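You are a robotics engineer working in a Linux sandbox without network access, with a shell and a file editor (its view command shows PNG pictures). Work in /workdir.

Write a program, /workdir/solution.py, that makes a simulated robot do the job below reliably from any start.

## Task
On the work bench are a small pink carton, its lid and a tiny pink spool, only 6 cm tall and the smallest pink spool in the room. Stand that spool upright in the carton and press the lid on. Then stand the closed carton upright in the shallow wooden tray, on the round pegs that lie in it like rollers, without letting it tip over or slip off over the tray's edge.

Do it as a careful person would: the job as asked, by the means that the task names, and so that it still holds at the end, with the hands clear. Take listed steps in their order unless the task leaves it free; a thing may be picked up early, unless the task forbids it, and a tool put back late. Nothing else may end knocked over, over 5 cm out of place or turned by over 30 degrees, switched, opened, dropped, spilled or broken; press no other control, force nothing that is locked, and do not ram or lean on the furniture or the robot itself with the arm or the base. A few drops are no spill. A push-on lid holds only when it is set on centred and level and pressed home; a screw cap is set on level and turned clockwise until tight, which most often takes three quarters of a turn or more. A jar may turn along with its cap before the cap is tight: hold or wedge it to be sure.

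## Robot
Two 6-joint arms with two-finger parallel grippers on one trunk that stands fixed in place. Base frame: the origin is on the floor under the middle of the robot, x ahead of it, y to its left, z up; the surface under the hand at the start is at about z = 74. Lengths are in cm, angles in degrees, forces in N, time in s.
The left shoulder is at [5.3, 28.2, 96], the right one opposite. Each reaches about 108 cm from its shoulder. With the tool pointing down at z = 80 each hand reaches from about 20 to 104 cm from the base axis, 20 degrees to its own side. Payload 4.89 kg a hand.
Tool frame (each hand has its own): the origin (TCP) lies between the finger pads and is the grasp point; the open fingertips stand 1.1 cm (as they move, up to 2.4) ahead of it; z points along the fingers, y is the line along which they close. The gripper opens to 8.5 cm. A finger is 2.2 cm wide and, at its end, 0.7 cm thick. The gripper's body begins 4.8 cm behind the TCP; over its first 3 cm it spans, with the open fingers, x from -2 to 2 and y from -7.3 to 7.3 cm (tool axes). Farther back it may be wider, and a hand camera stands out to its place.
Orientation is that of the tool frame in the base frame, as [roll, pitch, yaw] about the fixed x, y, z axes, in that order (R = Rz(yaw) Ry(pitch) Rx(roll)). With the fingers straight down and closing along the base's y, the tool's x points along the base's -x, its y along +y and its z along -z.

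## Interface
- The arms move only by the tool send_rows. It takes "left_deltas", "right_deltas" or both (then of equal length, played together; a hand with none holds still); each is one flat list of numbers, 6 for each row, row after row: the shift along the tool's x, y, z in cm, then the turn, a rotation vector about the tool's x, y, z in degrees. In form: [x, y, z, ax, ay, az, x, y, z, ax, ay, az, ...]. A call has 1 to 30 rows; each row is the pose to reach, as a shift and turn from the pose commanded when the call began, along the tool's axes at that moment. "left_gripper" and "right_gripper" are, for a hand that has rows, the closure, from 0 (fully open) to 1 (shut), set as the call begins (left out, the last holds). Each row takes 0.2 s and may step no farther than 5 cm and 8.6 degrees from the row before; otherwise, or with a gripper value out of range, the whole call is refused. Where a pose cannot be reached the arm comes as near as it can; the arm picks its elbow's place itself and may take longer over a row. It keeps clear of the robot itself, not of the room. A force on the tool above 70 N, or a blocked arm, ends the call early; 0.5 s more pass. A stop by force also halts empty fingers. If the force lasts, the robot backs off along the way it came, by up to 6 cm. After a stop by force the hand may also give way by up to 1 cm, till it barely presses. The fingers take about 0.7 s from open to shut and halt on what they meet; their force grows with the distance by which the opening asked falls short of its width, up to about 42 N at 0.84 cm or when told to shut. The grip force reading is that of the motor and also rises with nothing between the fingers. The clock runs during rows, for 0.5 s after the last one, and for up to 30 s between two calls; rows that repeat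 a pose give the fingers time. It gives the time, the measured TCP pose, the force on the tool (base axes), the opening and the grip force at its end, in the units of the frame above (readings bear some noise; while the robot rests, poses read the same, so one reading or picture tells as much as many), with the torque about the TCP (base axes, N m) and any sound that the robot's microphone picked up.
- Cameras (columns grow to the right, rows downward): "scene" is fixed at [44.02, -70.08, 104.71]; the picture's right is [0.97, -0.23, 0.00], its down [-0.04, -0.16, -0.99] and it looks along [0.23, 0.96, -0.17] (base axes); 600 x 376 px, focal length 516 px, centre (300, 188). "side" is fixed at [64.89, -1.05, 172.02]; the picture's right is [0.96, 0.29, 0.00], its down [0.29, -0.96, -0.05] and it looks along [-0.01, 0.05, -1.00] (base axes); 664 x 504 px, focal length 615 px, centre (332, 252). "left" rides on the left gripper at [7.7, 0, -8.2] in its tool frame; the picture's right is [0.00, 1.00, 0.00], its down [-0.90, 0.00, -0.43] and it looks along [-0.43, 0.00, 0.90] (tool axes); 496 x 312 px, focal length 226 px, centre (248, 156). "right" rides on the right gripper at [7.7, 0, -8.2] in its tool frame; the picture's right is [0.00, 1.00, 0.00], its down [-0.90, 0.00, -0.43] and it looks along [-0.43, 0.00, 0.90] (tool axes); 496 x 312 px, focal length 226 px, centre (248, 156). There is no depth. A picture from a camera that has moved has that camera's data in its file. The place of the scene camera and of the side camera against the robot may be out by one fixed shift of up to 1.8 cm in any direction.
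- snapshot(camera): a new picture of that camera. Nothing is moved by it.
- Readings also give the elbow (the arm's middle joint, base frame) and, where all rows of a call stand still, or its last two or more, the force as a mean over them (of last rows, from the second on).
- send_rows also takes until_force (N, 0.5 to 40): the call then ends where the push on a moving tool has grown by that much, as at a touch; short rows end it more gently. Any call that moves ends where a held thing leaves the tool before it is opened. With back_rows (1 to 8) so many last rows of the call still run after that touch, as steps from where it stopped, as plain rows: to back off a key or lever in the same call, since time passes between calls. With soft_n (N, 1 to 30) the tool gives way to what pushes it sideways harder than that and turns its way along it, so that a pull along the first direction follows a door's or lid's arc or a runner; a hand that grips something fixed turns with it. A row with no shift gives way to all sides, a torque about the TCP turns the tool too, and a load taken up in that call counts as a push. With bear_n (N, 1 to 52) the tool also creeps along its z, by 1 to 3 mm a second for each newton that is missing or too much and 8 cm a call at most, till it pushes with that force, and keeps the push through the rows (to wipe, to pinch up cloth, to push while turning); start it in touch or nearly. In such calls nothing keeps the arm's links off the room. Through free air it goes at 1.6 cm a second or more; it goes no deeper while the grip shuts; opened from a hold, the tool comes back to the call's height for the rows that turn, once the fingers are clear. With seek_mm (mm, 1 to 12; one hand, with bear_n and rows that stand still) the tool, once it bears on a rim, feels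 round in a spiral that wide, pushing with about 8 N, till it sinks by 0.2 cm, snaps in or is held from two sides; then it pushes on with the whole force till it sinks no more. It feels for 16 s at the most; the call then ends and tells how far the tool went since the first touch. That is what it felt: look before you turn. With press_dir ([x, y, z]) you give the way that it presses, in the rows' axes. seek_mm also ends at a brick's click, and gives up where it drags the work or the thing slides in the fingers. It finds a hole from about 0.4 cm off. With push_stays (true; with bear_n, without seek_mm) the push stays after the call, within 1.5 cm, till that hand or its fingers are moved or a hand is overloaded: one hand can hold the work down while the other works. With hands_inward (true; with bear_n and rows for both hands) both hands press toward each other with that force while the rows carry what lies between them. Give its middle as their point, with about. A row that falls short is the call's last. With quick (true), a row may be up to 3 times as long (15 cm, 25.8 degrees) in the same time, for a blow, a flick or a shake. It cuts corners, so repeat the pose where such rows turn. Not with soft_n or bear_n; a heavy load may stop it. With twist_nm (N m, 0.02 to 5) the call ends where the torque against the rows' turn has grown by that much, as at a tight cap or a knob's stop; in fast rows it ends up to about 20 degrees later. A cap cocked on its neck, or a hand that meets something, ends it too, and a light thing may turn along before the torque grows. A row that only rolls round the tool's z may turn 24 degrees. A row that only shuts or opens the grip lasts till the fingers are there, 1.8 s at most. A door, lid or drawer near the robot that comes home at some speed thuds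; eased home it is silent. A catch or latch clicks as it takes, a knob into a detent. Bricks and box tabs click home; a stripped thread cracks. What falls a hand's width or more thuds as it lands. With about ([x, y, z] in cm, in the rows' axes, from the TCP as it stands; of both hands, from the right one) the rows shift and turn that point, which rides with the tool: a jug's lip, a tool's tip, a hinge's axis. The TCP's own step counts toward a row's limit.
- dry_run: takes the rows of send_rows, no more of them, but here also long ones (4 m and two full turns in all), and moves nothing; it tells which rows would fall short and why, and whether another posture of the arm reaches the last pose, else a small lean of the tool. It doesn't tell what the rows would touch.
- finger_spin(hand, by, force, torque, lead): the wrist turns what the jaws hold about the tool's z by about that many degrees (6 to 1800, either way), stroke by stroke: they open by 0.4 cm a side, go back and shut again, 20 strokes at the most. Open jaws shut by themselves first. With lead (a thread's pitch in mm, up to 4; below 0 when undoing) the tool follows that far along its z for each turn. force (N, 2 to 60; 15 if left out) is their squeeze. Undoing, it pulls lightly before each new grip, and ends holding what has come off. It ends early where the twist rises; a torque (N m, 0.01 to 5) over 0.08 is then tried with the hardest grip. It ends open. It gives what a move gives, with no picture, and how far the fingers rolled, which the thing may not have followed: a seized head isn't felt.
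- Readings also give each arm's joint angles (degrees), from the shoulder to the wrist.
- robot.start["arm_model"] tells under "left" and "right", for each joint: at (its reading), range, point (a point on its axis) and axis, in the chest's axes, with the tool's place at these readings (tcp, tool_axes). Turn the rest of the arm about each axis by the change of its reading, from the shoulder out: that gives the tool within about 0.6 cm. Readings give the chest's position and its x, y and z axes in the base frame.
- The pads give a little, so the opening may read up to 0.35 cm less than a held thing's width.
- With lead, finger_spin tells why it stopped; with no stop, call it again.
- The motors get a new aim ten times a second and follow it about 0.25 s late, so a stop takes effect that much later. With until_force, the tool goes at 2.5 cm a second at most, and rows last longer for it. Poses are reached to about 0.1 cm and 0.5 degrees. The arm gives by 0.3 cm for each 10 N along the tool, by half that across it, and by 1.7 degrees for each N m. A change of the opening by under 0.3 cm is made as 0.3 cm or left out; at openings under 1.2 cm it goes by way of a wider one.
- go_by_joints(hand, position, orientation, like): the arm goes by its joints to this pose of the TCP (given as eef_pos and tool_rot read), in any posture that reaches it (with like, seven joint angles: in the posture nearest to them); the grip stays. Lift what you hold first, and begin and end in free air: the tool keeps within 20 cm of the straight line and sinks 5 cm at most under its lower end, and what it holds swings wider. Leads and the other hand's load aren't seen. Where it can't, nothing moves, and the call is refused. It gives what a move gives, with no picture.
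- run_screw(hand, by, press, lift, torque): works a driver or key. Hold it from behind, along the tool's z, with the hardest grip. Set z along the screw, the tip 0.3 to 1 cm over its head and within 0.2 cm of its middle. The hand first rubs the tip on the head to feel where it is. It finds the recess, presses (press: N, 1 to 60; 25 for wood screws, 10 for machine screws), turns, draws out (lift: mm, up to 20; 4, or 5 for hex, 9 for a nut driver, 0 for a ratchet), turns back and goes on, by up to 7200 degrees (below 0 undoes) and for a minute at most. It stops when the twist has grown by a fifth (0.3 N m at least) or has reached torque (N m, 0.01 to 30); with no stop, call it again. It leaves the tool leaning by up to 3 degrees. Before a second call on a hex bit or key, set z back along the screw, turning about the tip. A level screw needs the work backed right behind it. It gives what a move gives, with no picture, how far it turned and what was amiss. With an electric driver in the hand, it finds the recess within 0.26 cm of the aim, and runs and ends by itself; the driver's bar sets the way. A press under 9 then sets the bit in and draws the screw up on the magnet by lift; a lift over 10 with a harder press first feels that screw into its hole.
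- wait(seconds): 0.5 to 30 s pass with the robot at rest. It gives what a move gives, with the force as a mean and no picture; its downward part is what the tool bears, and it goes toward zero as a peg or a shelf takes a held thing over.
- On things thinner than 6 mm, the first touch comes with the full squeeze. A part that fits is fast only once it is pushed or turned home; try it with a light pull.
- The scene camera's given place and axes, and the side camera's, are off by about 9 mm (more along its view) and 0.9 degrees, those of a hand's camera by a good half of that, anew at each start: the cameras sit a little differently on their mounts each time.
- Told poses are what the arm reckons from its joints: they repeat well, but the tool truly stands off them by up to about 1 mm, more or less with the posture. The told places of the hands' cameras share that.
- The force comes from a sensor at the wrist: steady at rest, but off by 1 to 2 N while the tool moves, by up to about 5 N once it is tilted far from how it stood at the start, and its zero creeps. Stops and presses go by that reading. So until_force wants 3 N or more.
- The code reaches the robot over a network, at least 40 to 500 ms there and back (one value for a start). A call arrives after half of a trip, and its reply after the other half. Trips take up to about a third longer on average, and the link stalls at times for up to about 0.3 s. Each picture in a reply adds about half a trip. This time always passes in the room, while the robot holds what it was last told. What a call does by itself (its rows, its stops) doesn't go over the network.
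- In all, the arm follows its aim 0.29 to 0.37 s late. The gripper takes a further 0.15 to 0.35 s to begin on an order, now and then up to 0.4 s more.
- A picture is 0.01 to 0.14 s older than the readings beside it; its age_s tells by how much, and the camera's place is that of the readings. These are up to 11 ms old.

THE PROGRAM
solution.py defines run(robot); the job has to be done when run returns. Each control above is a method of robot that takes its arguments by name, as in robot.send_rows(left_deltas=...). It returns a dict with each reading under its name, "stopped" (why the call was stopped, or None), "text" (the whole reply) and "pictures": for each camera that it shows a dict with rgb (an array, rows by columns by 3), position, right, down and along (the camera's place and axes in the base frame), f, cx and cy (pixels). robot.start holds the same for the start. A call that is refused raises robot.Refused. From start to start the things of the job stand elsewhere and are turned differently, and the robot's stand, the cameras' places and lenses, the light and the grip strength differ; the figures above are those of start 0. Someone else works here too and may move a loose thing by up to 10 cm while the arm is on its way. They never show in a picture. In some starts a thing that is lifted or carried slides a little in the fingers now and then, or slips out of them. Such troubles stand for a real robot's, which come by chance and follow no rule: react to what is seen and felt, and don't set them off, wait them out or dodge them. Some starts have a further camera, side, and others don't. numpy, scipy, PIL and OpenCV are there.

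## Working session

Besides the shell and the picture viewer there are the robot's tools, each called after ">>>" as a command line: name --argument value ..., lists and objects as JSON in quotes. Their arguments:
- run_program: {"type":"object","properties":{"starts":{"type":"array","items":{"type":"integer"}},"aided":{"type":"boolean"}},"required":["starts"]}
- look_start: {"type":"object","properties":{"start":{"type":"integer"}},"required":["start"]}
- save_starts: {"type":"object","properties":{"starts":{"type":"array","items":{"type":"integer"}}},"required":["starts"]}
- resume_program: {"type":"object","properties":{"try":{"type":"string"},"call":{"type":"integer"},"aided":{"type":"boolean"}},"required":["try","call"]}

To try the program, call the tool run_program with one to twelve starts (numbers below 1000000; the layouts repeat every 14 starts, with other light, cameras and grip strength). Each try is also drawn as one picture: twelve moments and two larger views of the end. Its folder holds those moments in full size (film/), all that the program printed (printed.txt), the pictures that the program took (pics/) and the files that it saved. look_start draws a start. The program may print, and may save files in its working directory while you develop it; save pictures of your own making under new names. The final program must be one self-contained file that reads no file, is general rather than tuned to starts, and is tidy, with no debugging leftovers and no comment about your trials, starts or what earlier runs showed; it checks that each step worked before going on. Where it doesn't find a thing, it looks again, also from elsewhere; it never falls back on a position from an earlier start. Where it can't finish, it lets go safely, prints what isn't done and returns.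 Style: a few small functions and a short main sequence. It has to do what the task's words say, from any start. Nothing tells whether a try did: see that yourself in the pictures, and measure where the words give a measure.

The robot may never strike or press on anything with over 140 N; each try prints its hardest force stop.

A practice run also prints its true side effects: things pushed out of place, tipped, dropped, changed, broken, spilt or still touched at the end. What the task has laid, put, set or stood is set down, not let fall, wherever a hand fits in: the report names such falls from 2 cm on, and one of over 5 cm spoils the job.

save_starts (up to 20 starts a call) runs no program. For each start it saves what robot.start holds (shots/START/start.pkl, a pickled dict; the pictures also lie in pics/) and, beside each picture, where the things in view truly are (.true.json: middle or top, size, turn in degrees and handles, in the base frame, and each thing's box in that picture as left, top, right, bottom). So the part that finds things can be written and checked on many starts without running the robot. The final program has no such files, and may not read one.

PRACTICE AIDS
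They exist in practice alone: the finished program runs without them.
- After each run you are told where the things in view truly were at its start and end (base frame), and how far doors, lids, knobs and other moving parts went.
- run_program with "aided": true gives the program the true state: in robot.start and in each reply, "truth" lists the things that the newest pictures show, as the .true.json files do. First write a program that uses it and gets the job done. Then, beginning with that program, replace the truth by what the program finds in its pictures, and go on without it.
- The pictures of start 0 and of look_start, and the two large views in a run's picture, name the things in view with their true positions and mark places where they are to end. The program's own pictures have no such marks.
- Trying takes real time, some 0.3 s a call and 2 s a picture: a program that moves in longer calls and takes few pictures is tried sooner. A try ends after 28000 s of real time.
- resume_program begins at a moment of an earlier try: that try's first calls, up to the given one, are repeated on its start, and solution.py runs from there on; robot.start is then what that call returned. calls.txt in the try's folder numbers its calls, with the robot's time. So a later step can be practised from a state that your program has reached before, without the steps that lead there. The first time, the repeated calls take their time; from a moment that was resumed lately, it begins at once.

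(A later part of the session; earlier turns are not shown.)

```bash
cd /workdir && cp dev/main.py solution.py && wc -l solution.py && sed -n 1,400p solution.py
```

```text
762 solution.py
"""Stand the pink spool in the pink carton, press the lid on, and stand the carton on the tray's pegs.

The left hand does the job and its camera does the looking. Poses are 4x4 matrices in the base
frame; lengths are in cm, angles in degrees. A thing's origin is the middle of its underside and
its x runs along its long side.
"""
from contextlib import suppress
from copy import copy
from itertools import product

import cv2
import numpy as np
from numpy.linalg import inv, norm
from scipy.ndimage import distance_transform_edt, uniform_filter1d
from scipy.signal import find_peaks
from scipy.spatial.transform import Rotation


class Mishap(Exception):
    """Something went wrong that a fresh look and another go may mend."""


# ---------------------------------------------------------------- geometry

def frame(shift=(0, 0, 0), turn=(0, 0, 0)):
    pose = np.eye(4)
    pose[:3, :3] = Rotation.from_rotvec(turn, degrees=True).as_matrix()
    pose[:3, 3] = shift
    return pose


def up(height):
    return frame((0, 0, height))


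def spin(angle):
    return frame(turn=(0, 0, angle))


def turn_of(pose):
    return Rotation.from_matrix(pose[:3, :3]).as_rotvec(degrees=True)


def yaw_of(pose):
    return np.degrees(np.arctan2(-pose[0, 1], pose[1, 1]))


def upright(pose):
    return pose[2, 2] > .9


def apart(a, b):
    return norm(a[:2, 3] - b[:2, 3])


def carry(pose, points):
    """Points given in a pose (or in each of many), in the frame that the pose is given in."""
    return points @ np.swapaxes(pose[..., :3, :3], -1, -2) + pose[..., None, :3, 3]


def box(length, width, low, high):
    return np.array(list(product((-length / 2, length / 2), (-width / 2, width / 2), (low, high))))


def rings(*profile):
    angles = np.radians(np.arange(0, 360, 20))
    return np.array([(radius * np.cos(a), radius * np.sin(a), height) for radius, height in profile for a in angles])


# ---------------------------------------------------------------- the things and the hand

class Shape:
    """A thing's size and convex parts, the heights over the bench that it may rest at and the ways it may topple."""

    def __init__(self, name, size, parts, heights=(0,), falls=(), symmetry=180):
        self.name, self.size, self.parts, self.symmetry = name, np.array(size), parts, symmetry
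        self.rests = [up(height) @ self.resting(turn) for height in heights for turn in ((0, 0, 0), *falls)]

    def resting(self, turn):
        """The pose in which the thing, so turned, rests on the origin."""
        points = carry(frame(turn=turn), np.vstack(self.parts))
        return frame((*-points[:, :2].mean(0), -points[:, 2].min()), turn)

    def gap(self, pose, points):
        """How near the points come to the thing at this pose."""
        return (abs(carry(inv(pose @ up(self.size[2] / 2)), points)) - self.size / 2).max(1).min()


CARTON_FLOOR, LID_SEAT, RIM, PEG_TOP = .4, 5.8, 6.8, 2
SPOOL = Shape('spool', (2.8, 2.8, 5.7), [rings((.65, 0), (1.4, .3), (1.6, .9), (1.6, 4.6), (1.3, 5.3), (.65, 5.7))],
              falls=[(0, 90, 0)], symmetry=30)
LID = Shape('lid', (6.5, 4.5, 1.2), [box(6.5, 4.5, 0, 1.2)], heights=(0, (LID_SEAT + RIM) / 2, LID_SEAT, RIM))
LID_TOP = Shape('top of the lid', LID.size, [box(6.5, 4.5, 1.19, 1.2)])
CARTON = Shape('carton', (6, 4, RIM), [box(6, 4, 0, RIM)])
CLOSED = Shape('closed carton', (6.5, 4.5, 7), [box(6, 4, 0, RIM), box(6.5, 4.5, LID_SEAT, 7)], heights=(0, PEG_TOP),
               falls=[(87.5, 0, 0), (-87.5, 0, 0), (0, 87.5, 0), (0, -87.5, 0)])
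TRAY = Shape('tray', (19.8, 9.8, 2.8), [box(19.8, 9.8, 0, 2.8)])

DOWN = frame(turn=(0, 180, 0))
OPEN, REACH, HEADROOM = 8.5, 89, 8.5
PARKING = (45, -50, 110)
LOOKOUTS = [(60, 24, 108), (60, 2, 108), (60, -20, 108), (48, -14, 106), (48, 18, 106), (66, 46, 108), (80, 18, 108),
            (74, -5, 106)]


def tip_reach(width):
    """How far the fingertips stand ahead of the TCP at this opening."""
    return np.interp(width, (0, 2.6, 4.7, 6.4, 8.5), (2.37, 2.36, 2.14, 1.79, 1.09))


def fingers(width):
    """Convex pieces of the two fingers in the tool frame: pads, then links."""
    tip, inner = tip_reach(width), width / 2
    pad = ((inner, tip), (inner + .8, tip), (inner + 1.5, tip - 1.5), (inner, tip - 3.9), (inner + 1.5, tip - 3.9))
    link = ((inner + .5, tip - 3.5), (inner + 2.3, tip - 3.5), (6.5, -6), (1, -6))
    return [np.array([(x, side * y, z) for x in (-half, half) for y, z in outline])
            for half, outline in ((1.15, pad), (1.4, link)) for side in (-1, 1)]


def hand_underside(width):
    """Points under the fingertips, the links and the camera of a hand that is about to grip this width."""
    tip = tip_reach(width)
    slabs = ((-1.1, 1.1, width / 2 + 2.5, tip), (-2, 2, 7.3, tip - 3.5), (-6, 10, 4, -8))
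    return np.array([(x, y, z) for back, front, half, z in slabs
                     for x in np.linspace(back, front, 7) for y in np.linspace(-half, half, 9)])


def grips(shape, pose, depths, tilts):
    """Tool poses from above that pinch a thing with the fingertips so deep under its top, and the width they hold."""
    for turn, depth, tilt in product(range(0, 360, min(shape.symmetry, 90)), depths, tilts):
        width = shape.size[0 if turn % 180 else 1]
        pinch = pose @ up(shape.size[2] - depth + .5) @ spin(turn) @ frame(turn=(0, tilt, 0)) @ DOWN
        if abs(pinch[2, 1]) < .3 and pinch[2, 2] < -.6:
            yield pinch @ up(.5 - tip_reach(width)), width


# ---------------------------------------------------------------- seeing

def colour_ratios(rgb):
    logs = np.log(rgb.astype('f4') + 4)
    return logs[..., :2] - logs[..., 1:]


def sample(image, uv):
    """The image's values at a row or a grid of points; 0 outside it."""
    grid = uv.reshape(len(uv), -1, 2).astype('f4')
    return cv2.remap(image, grid, None, cv2.INTER_LINEAR).reshape(uv.shape[:-1] + image.shape[2:])


class View:
    """A picture of the hand's camera, with maps of what is pink, what is dark and what the fingers leave free."""

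    def __init__(self, picture, tool, width, wood, mount):
        self.tool, self.mount = tool, mount
        self.focal, self.centre = picture['f'], np.array([picture['cx'], picture['cy']]) - .5
        self.told = frame(picture['position'])
        self.told[:3, :3] = np.column_stack([picture['right'], picture['down'], picture['along']])
        self.colour = cv2.GaussianBlur(picture['rgb'].astype('f4'), (0, 0), .8)
        self.grey = self.colour.mean(2) + 1
        self.tint = colour_ratios(self.colour) - wood
        red, green = cv2.split(self.tint)
        self.pink = np.clip(np.minimum.reduce([red / .16, (red - 2 * green) / .6, 1 - green / .2]), 0, 1)
        self.dark = 2 * np.log(np.median(self.grey) / self.grey)
        self.free = 1 - self.cover(fingers(width), tool)

    def project(self, points):
        local = carry(inv(self.told @ self.mount), points)
        return self.centre + self.focal * local[..., :2] / np.maximum(local[..., 2:], .5)

    def lift(self, uv, height):
        """The points at this height that show at these pixels."""
        camera = self.told @ self.mount
        rays = np.column_stack([(uv - self.centre) / self.focal, np.ones(len(uv))]) @ camera[:3, :3].T
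        return camera[:3, 3] + rays * (height - camera[2, 3]) / np.minimum(rays[:, 2:], -.1)

    def cover(self, parts, pose):
        """A map of the pixels that these convex bodies cover."""
        image = np.zeros_like(self.grey)
        for part in parts:
            cv2.fillConvexPoly(image, cv2.convexHull(np.round(self.project(carry(pose, part))).astype('i4')), 1)
        return image

    def past(self, shape, pose):
        """The same view, without the part that this thing hides."""
        view = copy(self)
        view.free = self.free * (1 - cv2.dilate(self.cover(shape.parts, pose), np.ones((7, 7))))
        return view


def match(view, shape, poses):
    """For each pose: how well pink fills the shape's outline and stops there, and how much of it is in view."""
    uv = view.project(carry(poses, np.vstack(shape.parts))).astype('f4')
    corners = np.stack([uv[np.arange(len(uv)), (uv @ ray).argmax(1)] for ray in rings((1, 0))[:, :2].astype('f4')], 1)
    sides = np.roll(corners, -1, 1) - corners
    outline = np.concatenate([corners + part * sides for part in (.15, .5, .85)], 1)
    length = np.tile(norm(sides, axis=2), 3)
    middle = (outline * length[..., None]).sum(1, keepdims=True) / length.sum(1)[:, None, None]
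    loops = [middle + scale * (outline - middle) for scale in (.6, .9, 1.1, 1.25)]
    weight = length * sample(view.free, loops[1]) * sample(view.free, loops[2])
    pink = np.clip(3 * view.pink - 1, 0, 1)
    gain = sum(share * sample(pink, loop) for share, loop in zip((.4, .6, -.5, -.5), loops))
    return (gain * weight).sum(1) / (weight.sum(1) + 1e-6), weight.sum(1) / length.sum(1)


def guesses(view, shape, rest):
    """Poses like `rest`, but shifted and turned on the level, that put the shape where the view is pink."""
    solid = cv2.erode((view.pink * view.free > .5).astype('u1'), np.ones((4, 4)))
    middle = (rest @ up(shape.size[2] / 2))[:3, 3]
    spots = np.unique(np.round(2 * view.lift(np.argwhere(solid)[:, ::-1], middle[2])[:, :2]), axis=0) / 2
    spots = spots[(spots[:, 0] > 35) & (norm(spots, axis=1) < 105)]
    yaws = [0] if shape is SPOOL and upright(rest) else range(0, 180, 15)
    poses = np.tile([spin(yaw) @ frame(middle * (-1, -1, 0)) @ rest for yaw in yaws], (len(spots), 1, 1, 1))
    poses[:, :, :2, 3] += spots[:, None]
    return poses.reshape(-1, 4, 4)


def search(views, shape, rest, shunned=()):
    """How well a pink shape that rests in this way can agree with all the views, and the pose in which it does."""
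    poses = np.concatenate([guesses(view, shape, rest) for view in views[-2:]])
    for spot in shunned:
        poses = poses[norm(poses[:, :2, 3] - spot[:2, 3], axis=1) > 3]
    found = [(0, rest)]
    for start in range(0, len(poses), 4000):
        chunk = poses[start:start + 4000]
        scores, shares = np.array([match(view, shape, chunk) for view in views]).swapaxes(0, 1)
        weights = np.clip(2 * shares - 1, 0, 1)
        total = (scores * weights).sum(0) / np.maximum(weights.sum(0), min(len(views), 2) * .8)
        found.append((total.max(), chunk[total.argmax()]))
    return best(found)


def best(found):
    return max(found, key=lambda scored: scored[0])


def edges(view, shape, pose, reach):
    """Points of the shape's outline, with their normals, the edge found near each and its strength."""
    points, normals = [], []
    for part in shape.parts:
        uv = view.project(carry(pose, part))
        hull = cv2.convexHull(uv.astype('f4'), returnPoints=False).ravel()
        for a, b in zip(hull, np.roll(hull, -1)):
            side = uv[b] - uv[a]
            count = int(np.ceil(min(norm(side), 300) / 3))
            points += [part[a] + (part[b] - part[a]) * (i + .5) / count for i in range(count)]
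            normals += [side[::-1] * (1, -1) / norm(side)] * count
    points, normals = np.array(points), np.array(normals)
    uv = view.project(carry(pose, points))
    outside = view.free * (1 - view.cover(shape.parts, pose))
    keep = (sample(outside, uv + 2.5 * normals) > .99) & (sample(view.free, uv - 2.5 * normals) > .99)
    steps = np.arange(-reach - 2, reach + 2.1, .5)
    across = uv[:, None] + steps[:, None] * normals[:, None]
    pink, colour = sample(view.pink, across), sample(view.colour, across)
    contrast = norm(colour[:, 1:-5] - colour[:, 5:-1], axis=2)
    before, peak, after = contrast[:, :-2], contrast[:, 1:-1], contrast[:, 2:]
    beyond = 0 if shape is LID_TOP else pink[:, 8:]
    fall = np.clip(pink[:, :-8] - beyond, 0, 1) * (peak >= before) * (peak >= after)
    offsets = steps[4:-4] + np.clip(.25 * (after - before) / np.maximum(2 * peak - before - after, 1e-3), -.5, .5)
    chosen = np.arange(len(uv)), (fall * peak ** .5 * np.exp(-.5 * (steps[4:-4] / reach) ** 2)).argmax(1)
    found = uv + offsets[chosen][:, None] * normals
    strength = np.clip(3 * fall[chosen] - .3, 0, 1) * np.clip(peak[chosen] / 20, .2, 1)
    return points[keep], normals[keep], found[keep], strength[keep]


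def fit(views, shape, guess, slack, about=None, mount_slack=(0,) * 6):
    """Lay the shape's outline on the edges in the views. Gives the share of it that lies on an edge, and the pose.

    slack is how far the pose may stray from the guess (shift and turn, in the frame `about`). mount_slack is the
    same for the camera on its mount, which the views share and which is corrected in place.
    """
    scale, mount = np.r_[slack, mount_slack], views[0].mount.copy()
    about, loose = frame(guess[:3, 3]) if about is None else about, np.flatnonzero(scale)

    def settle(x):
        step = np.zeros(12)
        step[loose] = x * scale[loose]
        views[0].mount[:] = mount @ frame(step[6:9], step[9:])
        return about @ frame(step[:3], step[3:6]) @ inv(about) @ guess

    def misses(x):
        pose = settle(x)
        return np.concatenate([((view.project(carry(pose, points)) - found) * normals).sum(1)
                               for view, (points, normals, found, _) in zip(views, seen)])

    x = np.zeros(len(loose))
    for reach in (12, 8, 5, 3, 2.5, 2.5):
        seen = [edges(view, shape, settle(x), reach) for view in views]
        strength = np.concatenate([found[3] for found in seen])
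        for _ in range(3):
            miss = misses(x)
            slope = np.column_stack([(misses(x + 1e-3 * unit) - miss) / 1e-3 for unit in np.eye(len(x))])
            weighted = slope.T * strength / (1 + (3 * miss / reach) ** 2)
            x -= np.linalg.solve(weighted @ slope + np.eye(len(x)), weighted @ miss + x)
    on_edge = (abs(misses(x)) < (2.2 if shape is SPOOL else 1.3)) & (strength > .1)
    return on_edge.sum() / max(len(on_edge), 20), settle(x)


def filled(view, shape, pose):
    """The share of the shape's outline, as far as it is in view, that is filled with pink."""
    inside = view.cover(shape.parts, pose) * view.free
    return (inside * (view.pink > .5)).sum() / (inside.sum() + 1)


def hollow(view, lid):
    """Whether what shows at this pose of the lid is not a plain face, but the carton's open mouth."""
    face = np.array([[(x, y, LID.size[2]) for x in np.arange(-2.6, 2.61, .2)] for y in np.arange(-1.6, 1.61, .2)])
    dim, bright = np.percentile(sample(view.grey, view.project(carry(lid, face))), (10, 90))
    return dim < .55 * bright


def thing_in(view, shape, guess, bench, doubt):
    """A thing's exact pose in a close view, at the guess or elsewhere, or None. doubt is how unsure heights are."""
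    if shape is TRAY:
        return tray_in(view, bench)
    slack = (1, 1, doubt, 0, 0, 10)
    found = [fit([view], shape, guess, slack)]
    for rest in shape.rests:
        if best(found)[0] < .85:
            found.append(fit([view], shape, search([view], shape, up(bench) @ rest)[1], slack))
    share, pose = best(found)
    if shape is LID and hollow(view, pose):
        return None
    if shape is LID and .45 < share < .7 and pose[2, 3] > bench + 1:  # it may lie cocked on the carton
        share, pose = fit([view], LID_TOP, pose, (1, 1, .3, 8, 8, 10))
        return pose if share > .85 else None
    pose[2, 3] = min((bench + rest[2, 3] for rest in shape.rests), key=lambda height: abs(height - pose[2, 3]))
    return pose if share > .62 else None


def held_in(view, shape, guess):
    """The pose of a thing between the fingers, at the guess or slid or swung from there, or None.

    In front of something pink its outline does not show. The guess then stands as long as pink fills it.
    """
    pads, slack = view.tool @ up(1.8), (.1, .1, .1, .3, 1.5, 1)
    share, pose = fit([view], shape, guess, slack, pads)
    if share < .75:
        shifts, swings = np.arange(-1.5, 1.6, .25), range(-30, 31, 5)
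        slides = np.array([frame((x, 0, z), (0, swing, 0)) for x, z, swing in product(shifts, shifts, swings)])
        poses = pads @ slides @ inv(pads) @ guess
        slid_share, slid = fit([view], shape, poses[match(view, shape, poses)[0].argmax()], slack, pads)
        if slid_share > max(.7, share + .1):
            return slid
    if share > .55:
        return pose
    return guess if filled(view, shape, guess) > .7 else None


def pegs_in(view, tray):
    """How plainly red-brown pegs show along the tray, and where they lie across it, from its middle line."""
    across = np.arange(-4.8, 4.81, .1)
    uv = view.project(carry(tray, np.array([[(x, y, PEG_TOP - .5) for y in across] for x in np.arange(-7, 7.1, .5)])))
    brown = np.clip(view.tint.min(2), 0, .2) * view.grey / np.median(view.grey)
    profile = sample(brown * view.free, uv).sum(0) / (sample(view.free, uv).sum(0) + 1)
    pegs = find_peaks(uniform_filter1d(profile, 9, mode='nearest'), prominence=.01, distance=14, width=(7, 22))[1]
    return pegs['prominences'].sum(), across[0] + .1 * (pegs['left_ips'] + pegs['right_ips']) / 2


def tray_in(view, bench):
    """The pose of the dark oblong of the tray's size in which pegs show most plainly, or None."""
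    found = [(.1, None)]
    for level in (.3, .5, .7, .9):
        dark = (view.dark * view.free > level).astype('u1')
        for contour in cv2.findContours(dark, cv2.RETR_LIST, cv2.CHAIN_APPROX_SIMPLE)[0]:
            middle, (a, b), angle = cv2.minAreaRect(view.lift(contour[:, 0], bench + 1.6)[:, :2].astype('f4'))
            if np.allclose((max(a, b), min(a, b)), TRAY.size[:2], rtol=.17):
                tray = frame((*middle, bench)) @ spin(angle + 90 * (a < b))
                found.append((pegs_in(view, tray)[0], tray))
    return best(found)[1]


def spool_stands_in(carton, view):
    """Whether the dark core of an upright spool shows in its ring of yarn inside the carton."""
    spots = np.array([[(x, y, CARTON_FLOOR + SPOOL.size[2])] for x in np.arange(-1.3, 1.31, .1)
                      for y in np.arange(-.5, .51, .1)])
    core, yarn = (sample(view.colour[..., 0], view.project(carry(carton, spots + rings(ring))))
                  for ring in ((.2, 0), (1.05, -.2)))
    return ((np.percentile(yarn, 20, axis=1) + 10) / (core.mean(1) + 10)).max() > 1.8


def bare_spot(view, bench):
    """The place near the arm with the widest stretch of bare wood round it."""
    grid = np.array([[(x, y, bench) for y in np.arange(-20, 30, .5)] for x in np.arange(40, 82, .5)])
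    bare = (norm(view.tint, axis=2) < .15) * (view.dark < .9) * view.free
    room = distance_transform_edt(np.pad(sample(bare, view.project(grid)) > .5, 1))[1:-1, 1:-1]
    return frame(grid[np.unravel_index(room.argmax(), room.shape)])


# ---------------------------------------------------------------- moving

class Hand:
    """One arm and its gripper."""

    def __init__(self, robot, side):
        self.robot, self.side, self.reply = robot, side, robot.start
        self.shoulder = np.array(robot.start['arm_model'][side]['point'][0][:2])
        self.home = spin(-25 * np.sign(self.shoulder[1])) @ DOWN

    @property
    def pose(self):
```

```bash
cd /workdir && sed -n 400,800p solution.py
```

```text
    def pose(self):
        pose = frame(self.reply[f'{self.side}_eef_pos'])
        pose[:3, :3] = Rotation.from_euler('xyz', self.reply[f'{self.side}_tool_rot'], degrees=True).as_matrix()
        return pose

    @property
    def height(self):
        return self.pose[2, 3]

    @property
    def width(self):
        return self.reply[f'{self.side}_gripper_width']

    def bearing(self, pose):
        x, y = pose[:2, 3] - self.shoulder
        return np.degrees(np.arctan2(y, x))

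    def overreach(self, pose):
        """How far a tool at this pose would draw the wrist beyond its easy reach."""
        return max(0, norm((pose @ up(-22))[:2, 3] - self.shoulder) - REACH)

    def strain(self, pose):
        """How awkward a pose is for the arm: a twisted wrist a little, the end of its range or reach a lot."""
        twist = abs(yaw_of(spin(-self.bearing(pose) / 2) @ pose))
        return twist / 90 + max(0, twist - 135) + 2 * self.overreach(pose)

    def send(self, rows, **options):
        self.reply = self.robot.send_rows(**{f'{self.side}_deltas': np.ravel(rows).tolist()}, **options)
        return self.reply['stopped']

    def rows(self, goal, step, turn=8):
        """A straight way to the goal, turning the way round that the wrist allows."""
        start = self.pose
        a, b = (np.r_[pose[:3, 3], turn_of(pose @ inv(self.home))] for pose in (start, goal))
        count = int(np.ceil(max(norm(b[:3] - a[:3]) / step, norm(b[3:] - a[3:]) / turn, 1)))
        way = [inv(start) @ frame(*np.split(a + (b - a) * (i + 1) / count, 2)) @ self.home for i in range(count)]
        return [np.r_[pose[:3, 3], turn_of(pose)] for pose in way]

    def reaches(self, goal):
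        rows = np.ravel(self.rows(goal, step=10, turn=20)).tolist()
        return 'fall short' not in self.robot.dry_run(**{f'{self.side}_deltas': rows})['text']

    def move(self, goal, within=.5, step=4):
        for _ in range(4):
            if self.send(self.rows(goal, step)[:30]):
                raise Mishap(f'a move was stopped: {self.reply["stopped"]}')
            miss = inv(goal) @ self.pose
            if norm(miss[:3, 3]) < within and norm(turn_of(miss)) < 8 * within:
                return
        if norm(miss[:3, 3]) > .5:
            raise Mishap('a pose is out of reach')

    def lower(self, height, force=4, step=.5):
        """Go straight down to this height or to a touch; True if it was a touch."""
        depth = self.height - height
        return bool(self.send(self.rows(up(-depth) @ self.pose, max(step, depth / 29)), until_force=force))

    def rise(self, height):
        if self.height < height - .3:
            self.move(up(height - self.height) @ self.pose, step=2)

    def grip(self, opening):
        self.send(np.zeros(6), **{f'{self.side}_gripper': float(np.clip(1 - opening / OPEN, 0, 1))})


class Job:
    """The robot and what it has learnt about the bench and the things on it."""

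    def __init__(self, robot):
        self.robot, self.hand = robot, Hand(robot, 'left')
        self.bench, self.doubt, self.mount, self.wood = 74, 1, np.eye(4), None
        self.places, self.held, self.in_hand, self.lid_home = {}, None, None, False

    @property
    def clear_height(self):
        """The height at which the hand and its load pass over everything."""
        return self.bench + HEADROOM + (tip_reach(0) if self.held is None else max(2.4, norm(self.in_hand[:3, 3])))

    def aloft(self, tool):
        return up(max(0, self.clear_height - tool[2, 3])) @ tool

    def travel(self, goal):
        """Go to a pose in free air: at a clear height at least, and no farther out than the arm reaches easily."""
        inward = spin(self.hand.bearing(goal))[:3, 0] * -self.hand.overreach(goal)
        self.hand.rise(self.clear_height)
        self.hand.move(frame(inward) @ self.aloft(goal))

    def view(self):
        picture = self.robot.snapshot(camera='left')['pictures']['left']
        if self.wood is None:
            self.wood = np.median(colour_ratios(picture['rgb'][60:180]), axis=(0, 1))
        return View(picture, self.hand.pose, self.hand.width, self.wood, self.mount)

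    def look(self, place=None):
        """A view from this place, or from where the hand is. It also tells how a held thing sits in the fingers."""
        if place is not None:
            self.travel(place)
        view = self.view()
        if self.held is None:
            return view
        pose = held_in(view, self.held, view.tool @ self.in_hand) if self.hand.width > 1 else None
        if pose is None:
            raise Mishap(f'the {self.held.name} is not held as it should be')
        self.in_hand = inv(view.tool) @ pose
        return view.past(self.held, pose)

    def survey(self, shape, shunned=()):
        """Look over the bench from one place after another until something like the shape shows."""
        views = []
        for place in LOOKOUTS:
            views.append(self.look(frame(place) @ DOWN))
            if shape is TRAY:
                pose = tray_in(views[-1], self.bench)
            else:
                found = (search(views, shape, up(self.bench) @ rest, shunned) for rest in shape.rests[:2])
                enough = .54 - .03 * len(views)
                pose = next((pose for score, pose in found if score > enough), None) if len(views) > 2 else None
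            if pose is not None:
                return pose
        raise Mishap(f'the {shape.name} is nowhere to be seen')

    def locate(self, shape, turn=0):
        """Find a thing and measure it from close above, with the hand so turned to it. Gives its pose and the view."""
        shunned, guess = [], self.places.get(shape)
        for _ in range(8):
            fresh = guess is None
            guess = self.survey(shape, shunned) if fresh else guess
            above = frame((*(guess @ up(shape.size[2] / 2))[:2, 3], self.bench + 13.5)) @ spin(yaw_of(guess) + turn)
            stands = [above @ spin(half) @ frame((5.5, 0, 0)) @ DOWN for half in (0, 180)]
            view = self.look(min(stands, key=self.hand.strain))
            pose = thing_in(view, shape, guess, self.bench, self.doubt)
            if pose is not None and apart(pose, guess) < 1.5:
                self.places[shape] = pose
                return pose, view
            self.places.pop(shape, None)
            if fresh and pose is None:
                shunned.append(guess)
            guess = pose
        raise Mishap(f'the {shape.name} cannot be made out')

    def trouble(self, shape, tool, width):
        """What speaks against handling a thing from this pose: strain, a long turn, a wide grip, too little room."""
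        points = carry(tool, hand_underside(width))
        gaps = [other.gap(pose, points) for other, pose in self.places.items() if other is not shape]
        crowding = max(0, .8 - min(gaps, default=1)) + 3 * max(0, self.bench + .1 - points[:, 2].min())
        turning = norm(turn_of(inv(self.hand.pose) @ tool))
        return self.hand.strain(tool) + turning / 60 + 2 * (width - shape.size[1]) + 10 * crowding

    def handiest(self, shape, holds):
        """Of these pairs of tool pose and width, the least troublesome one that the arm can go to."""
        for tool, width in sorted(holds, key=lambda hold: self.trouble(shape, *hold)):
            if self.hand.reaches(self.aloft(tool)):
                return tool, width
        raise Mishap(f'the arm does not reach where the {shape.name} needs it')

    def take(self, shape, depths, tilts=(0,)):
        """Come down on a thing that has just been located, grip it and lift it."""
        hand, pose = self.hand, self.places[shape]
        tool, width = self.handiest(shape, grips(shape, pose, depths, tilts))
        hand.move(up(hand.height - tool[2, 3]) @ tool, within=.1)
        hand.grip(width + 2)
        if hand.lower(tool[2, 3]):
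            raise Mishap(f'the fingers met something on the way to the {shape.name}')
        hand.grip(0)
        if not -.7 < hand.width - width < .4:
            raise Mishap(f'the fingers missed the {shape.name}')
        self.held, self.in_hand = shape, inv(hand.pose) @ pose
        hand.rise(tool[2, 3] + 4)
        self.look()

    def tool_for(self, *poses):
        """The handiest tool pose that brings the held thing to one of these poses, or to one that looks the same."""
        turns = range(0, 360, self.held.symmetry)
        holds = [(pose @ spin(turn) @ inv(self.in_hand), self.hand.width) for pose in poses for turn in turns]
        return self.handiest(self.held, holds)[0]

    def release(self, play=1.5):
        """Open by this much, take the hand up and open it fully."""
        self.held = None
        self.hand.grip(self.hand.width + play)
        self.hand.rise(self.bench + 14)
        self.hand.grip(OPEN)

    def put(self, tool):
        """Set the held thing down, by feel, at this tool pose."""
        self.hand.move(up(2) @ tool, within=.1)
        if not self.hand.lower(tool[2, 3] - 1, force=3, step=.2) or self.hand.height > tool[2, 3] + .6:
            raise Mishap(f'the {self.held.name} does not come to rest where it should')
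        self.places[self.held] = tool @ self.in_hand
        self.release()

    def shift(self, shape, spot, depths, tilts, lie=(0, 0, 0)):
        """Take a thing and set it on this spot, facing any way: upright, or turned from upright by `lie`."""
        poses = [spot @ spin(turn) @ shape.resting(lie) for turn in range(0, 360, 30)]
        self.take(shape, depths, tilts)
        self.travel(self.tool_for(*poses))
        self.look()
        self.put(self.tool_for(*poses))
        return self.locate(shape)

    def fetch(self, shape):
        """Locate a thing. If it has toppled or is out of easy reach, first stand it on a bare spot."""
        pose, view = self.locate(shape)
        if upright(pose) and not self.hand.overreach(pose):
            return pose, view
        spot = bare_spot(self.look(frame(LOOKOUTS[1]) @ DOWN), self.bench)
        pose = self.locate(shape)[0]
        if upright(pose):
            return self.shift(shape, spot, depths=(2.5, .6), tilts=(-25, 25))
        self.shift(shape, spot, depths=(shape.size[2] / 2,), tilts=(-90, 90), lie=turn_of(pose))
        return self.shift(shape, spot, depths=(2.5, .6), tilts=(-45, 45))

    def recover(self):
        """Put back what is still held, and take the hand clear. A mishap may also have loosened the lid."""
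        self.lid_home = False
        with suppress(Mishap, self.robot.Refused):
            if self.held is not None:
                self.hand.grip(0)
            if self.held is not None and self.hand.width > 1:
                self.travel(self.places[self.held] @ inv(self.in_hand))
        with suppress(Mishap, self.robot.Refused):
            if self.held is not None and self.hand.width > 1:
                self.hand.lower(self.bench, force=3, step=.3)
            self.release()


# ---------------------------------------------------------------- the steps

def calibrate(job):
    """Learn the bench's height and how the camera really sits, by seeing the lid from all sides and touching it."""
    hand, slack, mount_slack = job.hand, (1, 1, 0, 0, 0, 5), (.5, .5, .5, .4, .4, .4)
    Hand(job.robot, 'right').move(frame(PARKING) @ DOWN)
    job.mount[:] = np.eye(4)
    lid = job.fetch(LID)[0]
    centre = frame(lid[:3, 3]) @ spin(hand.bearing(lid))
    stands = ((0, 0, 24), (-90, 9, 14), (-90, 0, 11), (0, 0, 11), (90, 0, 11), (90, 9, 14), (155, 5, 11))
    views = [job.look(centre @ frame((-back, 0, height)) @ spin(turn) @ DOWN) for turn, back, height in stands]
    for count in (1, 3, 7, 7):
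        share, lid = fit(views[:count], LID_TOP, lid, slack, mount_slack=mount_slack)
    if share < .7:
        raise Mishap('the views of the lid do not agree')
    job.travel(centre @ DOWN)
    hand.grip(0)
    hand.move(centre @ up(6) @ DOWN)
    touched = hand.lower(job.bench + 2, force=3, step=.2)
    bench = hand.height - tip_reach(0) - LID.size[2] - .05
    job.release()
    lid = fit(views, LID_TOP, up(bench - lid[2, 3]) @ lid, slack, mount_slack=mount_slack)[1]
    if not touched or fit([job.look()], LID, lid, slack)[0] < .7:
        raise Mishap('the lid was not where the fingers felt for it')
    job.bench, job.doubt, job.places = bench, .1, {LID: lid}


def stand_spool(job):
    """Take the spool by its top and set it in the middle of the carton. Only the thin fingertips fit in there."""
    hand = job.hand
    if spool_stands_in(*job.fetch(CARTON)):
        return
    job.fetch(SPOOL)
    job.take(SPOOL, depths=(.8,))
    carton = job.locate(CARTON, turn=90)[0]
    hand.move(job.tool_for(carton @ up(RIM + .7)), within=.08)
    hand.lower(job.bench + RIM - .5 + tip_reach(hand.width), force=3)
    if (hand.pose @ job.in_hand)[2, 3] > job.bench + CARTON_FLOOR + 1.8:
        raise Mishap('the spool caught on the carton')
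    if filled(job.view().past(SPOOL, hand.pose @ job.in_hand), CARTON, carton) < .3:
        raise Mishap('the carton is no longer under the spool')
    job.release(play=.6)
    del job.places[SPOOL]
    if not spool_stands_in(*job.locate(CARTON, turn=90)):
        raise Mishap('the spool does not stand in the carton')


def seat_lid(job):
    """Lower the held lid on the carton, a little to each side in turn, until it slips over the rim."""
    nudges = [(0, 0), (0, 0), (.12, 0), (-.12, 0), (0, .12), (0, -.12), *product((.15, -.15), repeat=2)]
    for nudge in nudges:
        carton = job.locate(CARTON, turn=yaw_of(job.in_hand))[0]
        seated = job.tool_for(carton @ up(LID_SEAT)) @ frame((*nudge, 0))
        job.hand.move(up(1.6) @ seated, within=.04)
        job.hand.lower(seated[2, 3] - .4, step=.2)
        if job.hand.height < seated[2, 3] + .4:
            return carton
    raise Mishap('the lid does not go on')


def press_lid(job, carton):
    """Press on the lid's middle with the shut fingers, and feel that it is all the way down."""
    hand, top = job.hand, job.bench + CLOSED.size[2] + tip_reach(0)
    hand.grip(0)
    hand.move(frame((*carton[:2, 3], top + 1.2)) @ spin(yaw_of(hand.pose)) @ DOWN, within=.2)
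    if not hand.lower(top - 2.8, force=30, step=.3) or abs(hand.height - top) > .3:
        raise Mishap('the lid is not home')
    job.release()
    job.places[CLOSED], job.lid_home = carton, True


def close_carton(job):
    """Set the lid on, centred and level, and press it home."""
    hand = job.hand
    if hand.overreach(job.places.get(CARTON, hand.pose)):
        job.fetch(CARTON)
    job.fetch(LID)
    job.take(LID, depths=(.95,))
    carton = seat_lid(job)
    if not hand.lower(hand.height - 1, force=12, step=.2):
        raise Mishap('the carton is no longer under the lid')
    job.places[LID] = carton @ up(LID_SEAT)
    job.release()
    press_lid(job, carton)
    del job.places[LID], job.places[CARTON]


def spot_on_pegs(job, tray, pegs):
    """The place in easy reach where the carton, long side across the pegs, is safest from tipping and from the edge."""
    def margin(across):
        under = pegs[abs(pegs - across) < CARTON.size[0] / 2 - .2]
        support = min(across - under.min(), under.max() - across) if len(under) else -1
        return min(support, (TRAY.size[1] - CARTON.size[0]) / 2 - abs(across) + .5)

    across = max(np.arange(-1.6, 1.61, .05), key=margin)
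    if margin(across) < .5:
        raise Mishap('no two pegs are seen that would bear the carton')
    spots = [tray @ frame((along, across, PEG_TOP)) @ spin(90) for along in sorted(range(-5, 6), key=abs)]
    return min(spots, key=lambda spot: job.hand.overreach(frame((1, 0, 0)) @ spot))


def stand_carton(job):
    """Carry the closed carton to the tray and set it down across two pegs."""
    job.places[TRAY] = job.survey(TRAY)
    carton = job.fetch(CLOSED)[0]
    if not job.lid_home and carton[2, 3] < job.bench + 1:
        press_lid(job, carton)
        job.locate(CLOSED)
    job.take(CLOSED, depths=(2.6,))
    tray, view = job.locate(TRAY, turn=90)
    spot = spot_on_pegs(job, tray, pegs_in(view, tray)[1])
    job.put(job.tool_for(spot))
    carton = job.locate(CLOSED)[0]
    if not upright(carton) or norm(carton[:3, 3] - spot[:3, 3]) > .8:
        raise Mishap('the carton does not stand where it was set')


def attempt(job, step, tries=4):
    for _ in range(tries):
        try:
            step(job)
            return True
        except (Mishap, job.robot.Refused) as mishap:
            print(f'{step.__name__}: {mishap}')
            job.recover()
    return False


def run(robot):
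    job = Job(robot)
    steps = [(calibrate, 'measure the bench'), (stand_spool, 'stand the spool in the carton'),
             (close_carton, 'press the lid on'), (stand_carton, 'stand the carton on the pegs')]
    while steps and attempt(job, steps[0][0]):
        steps.pop(0)
    with suppress(Mishap, robot.Refused):
        job.hand.rise(job.bench + 25)
    print('Not done: ' + ', '.join(task for _, task in steps) if steps else 'Done.')
```

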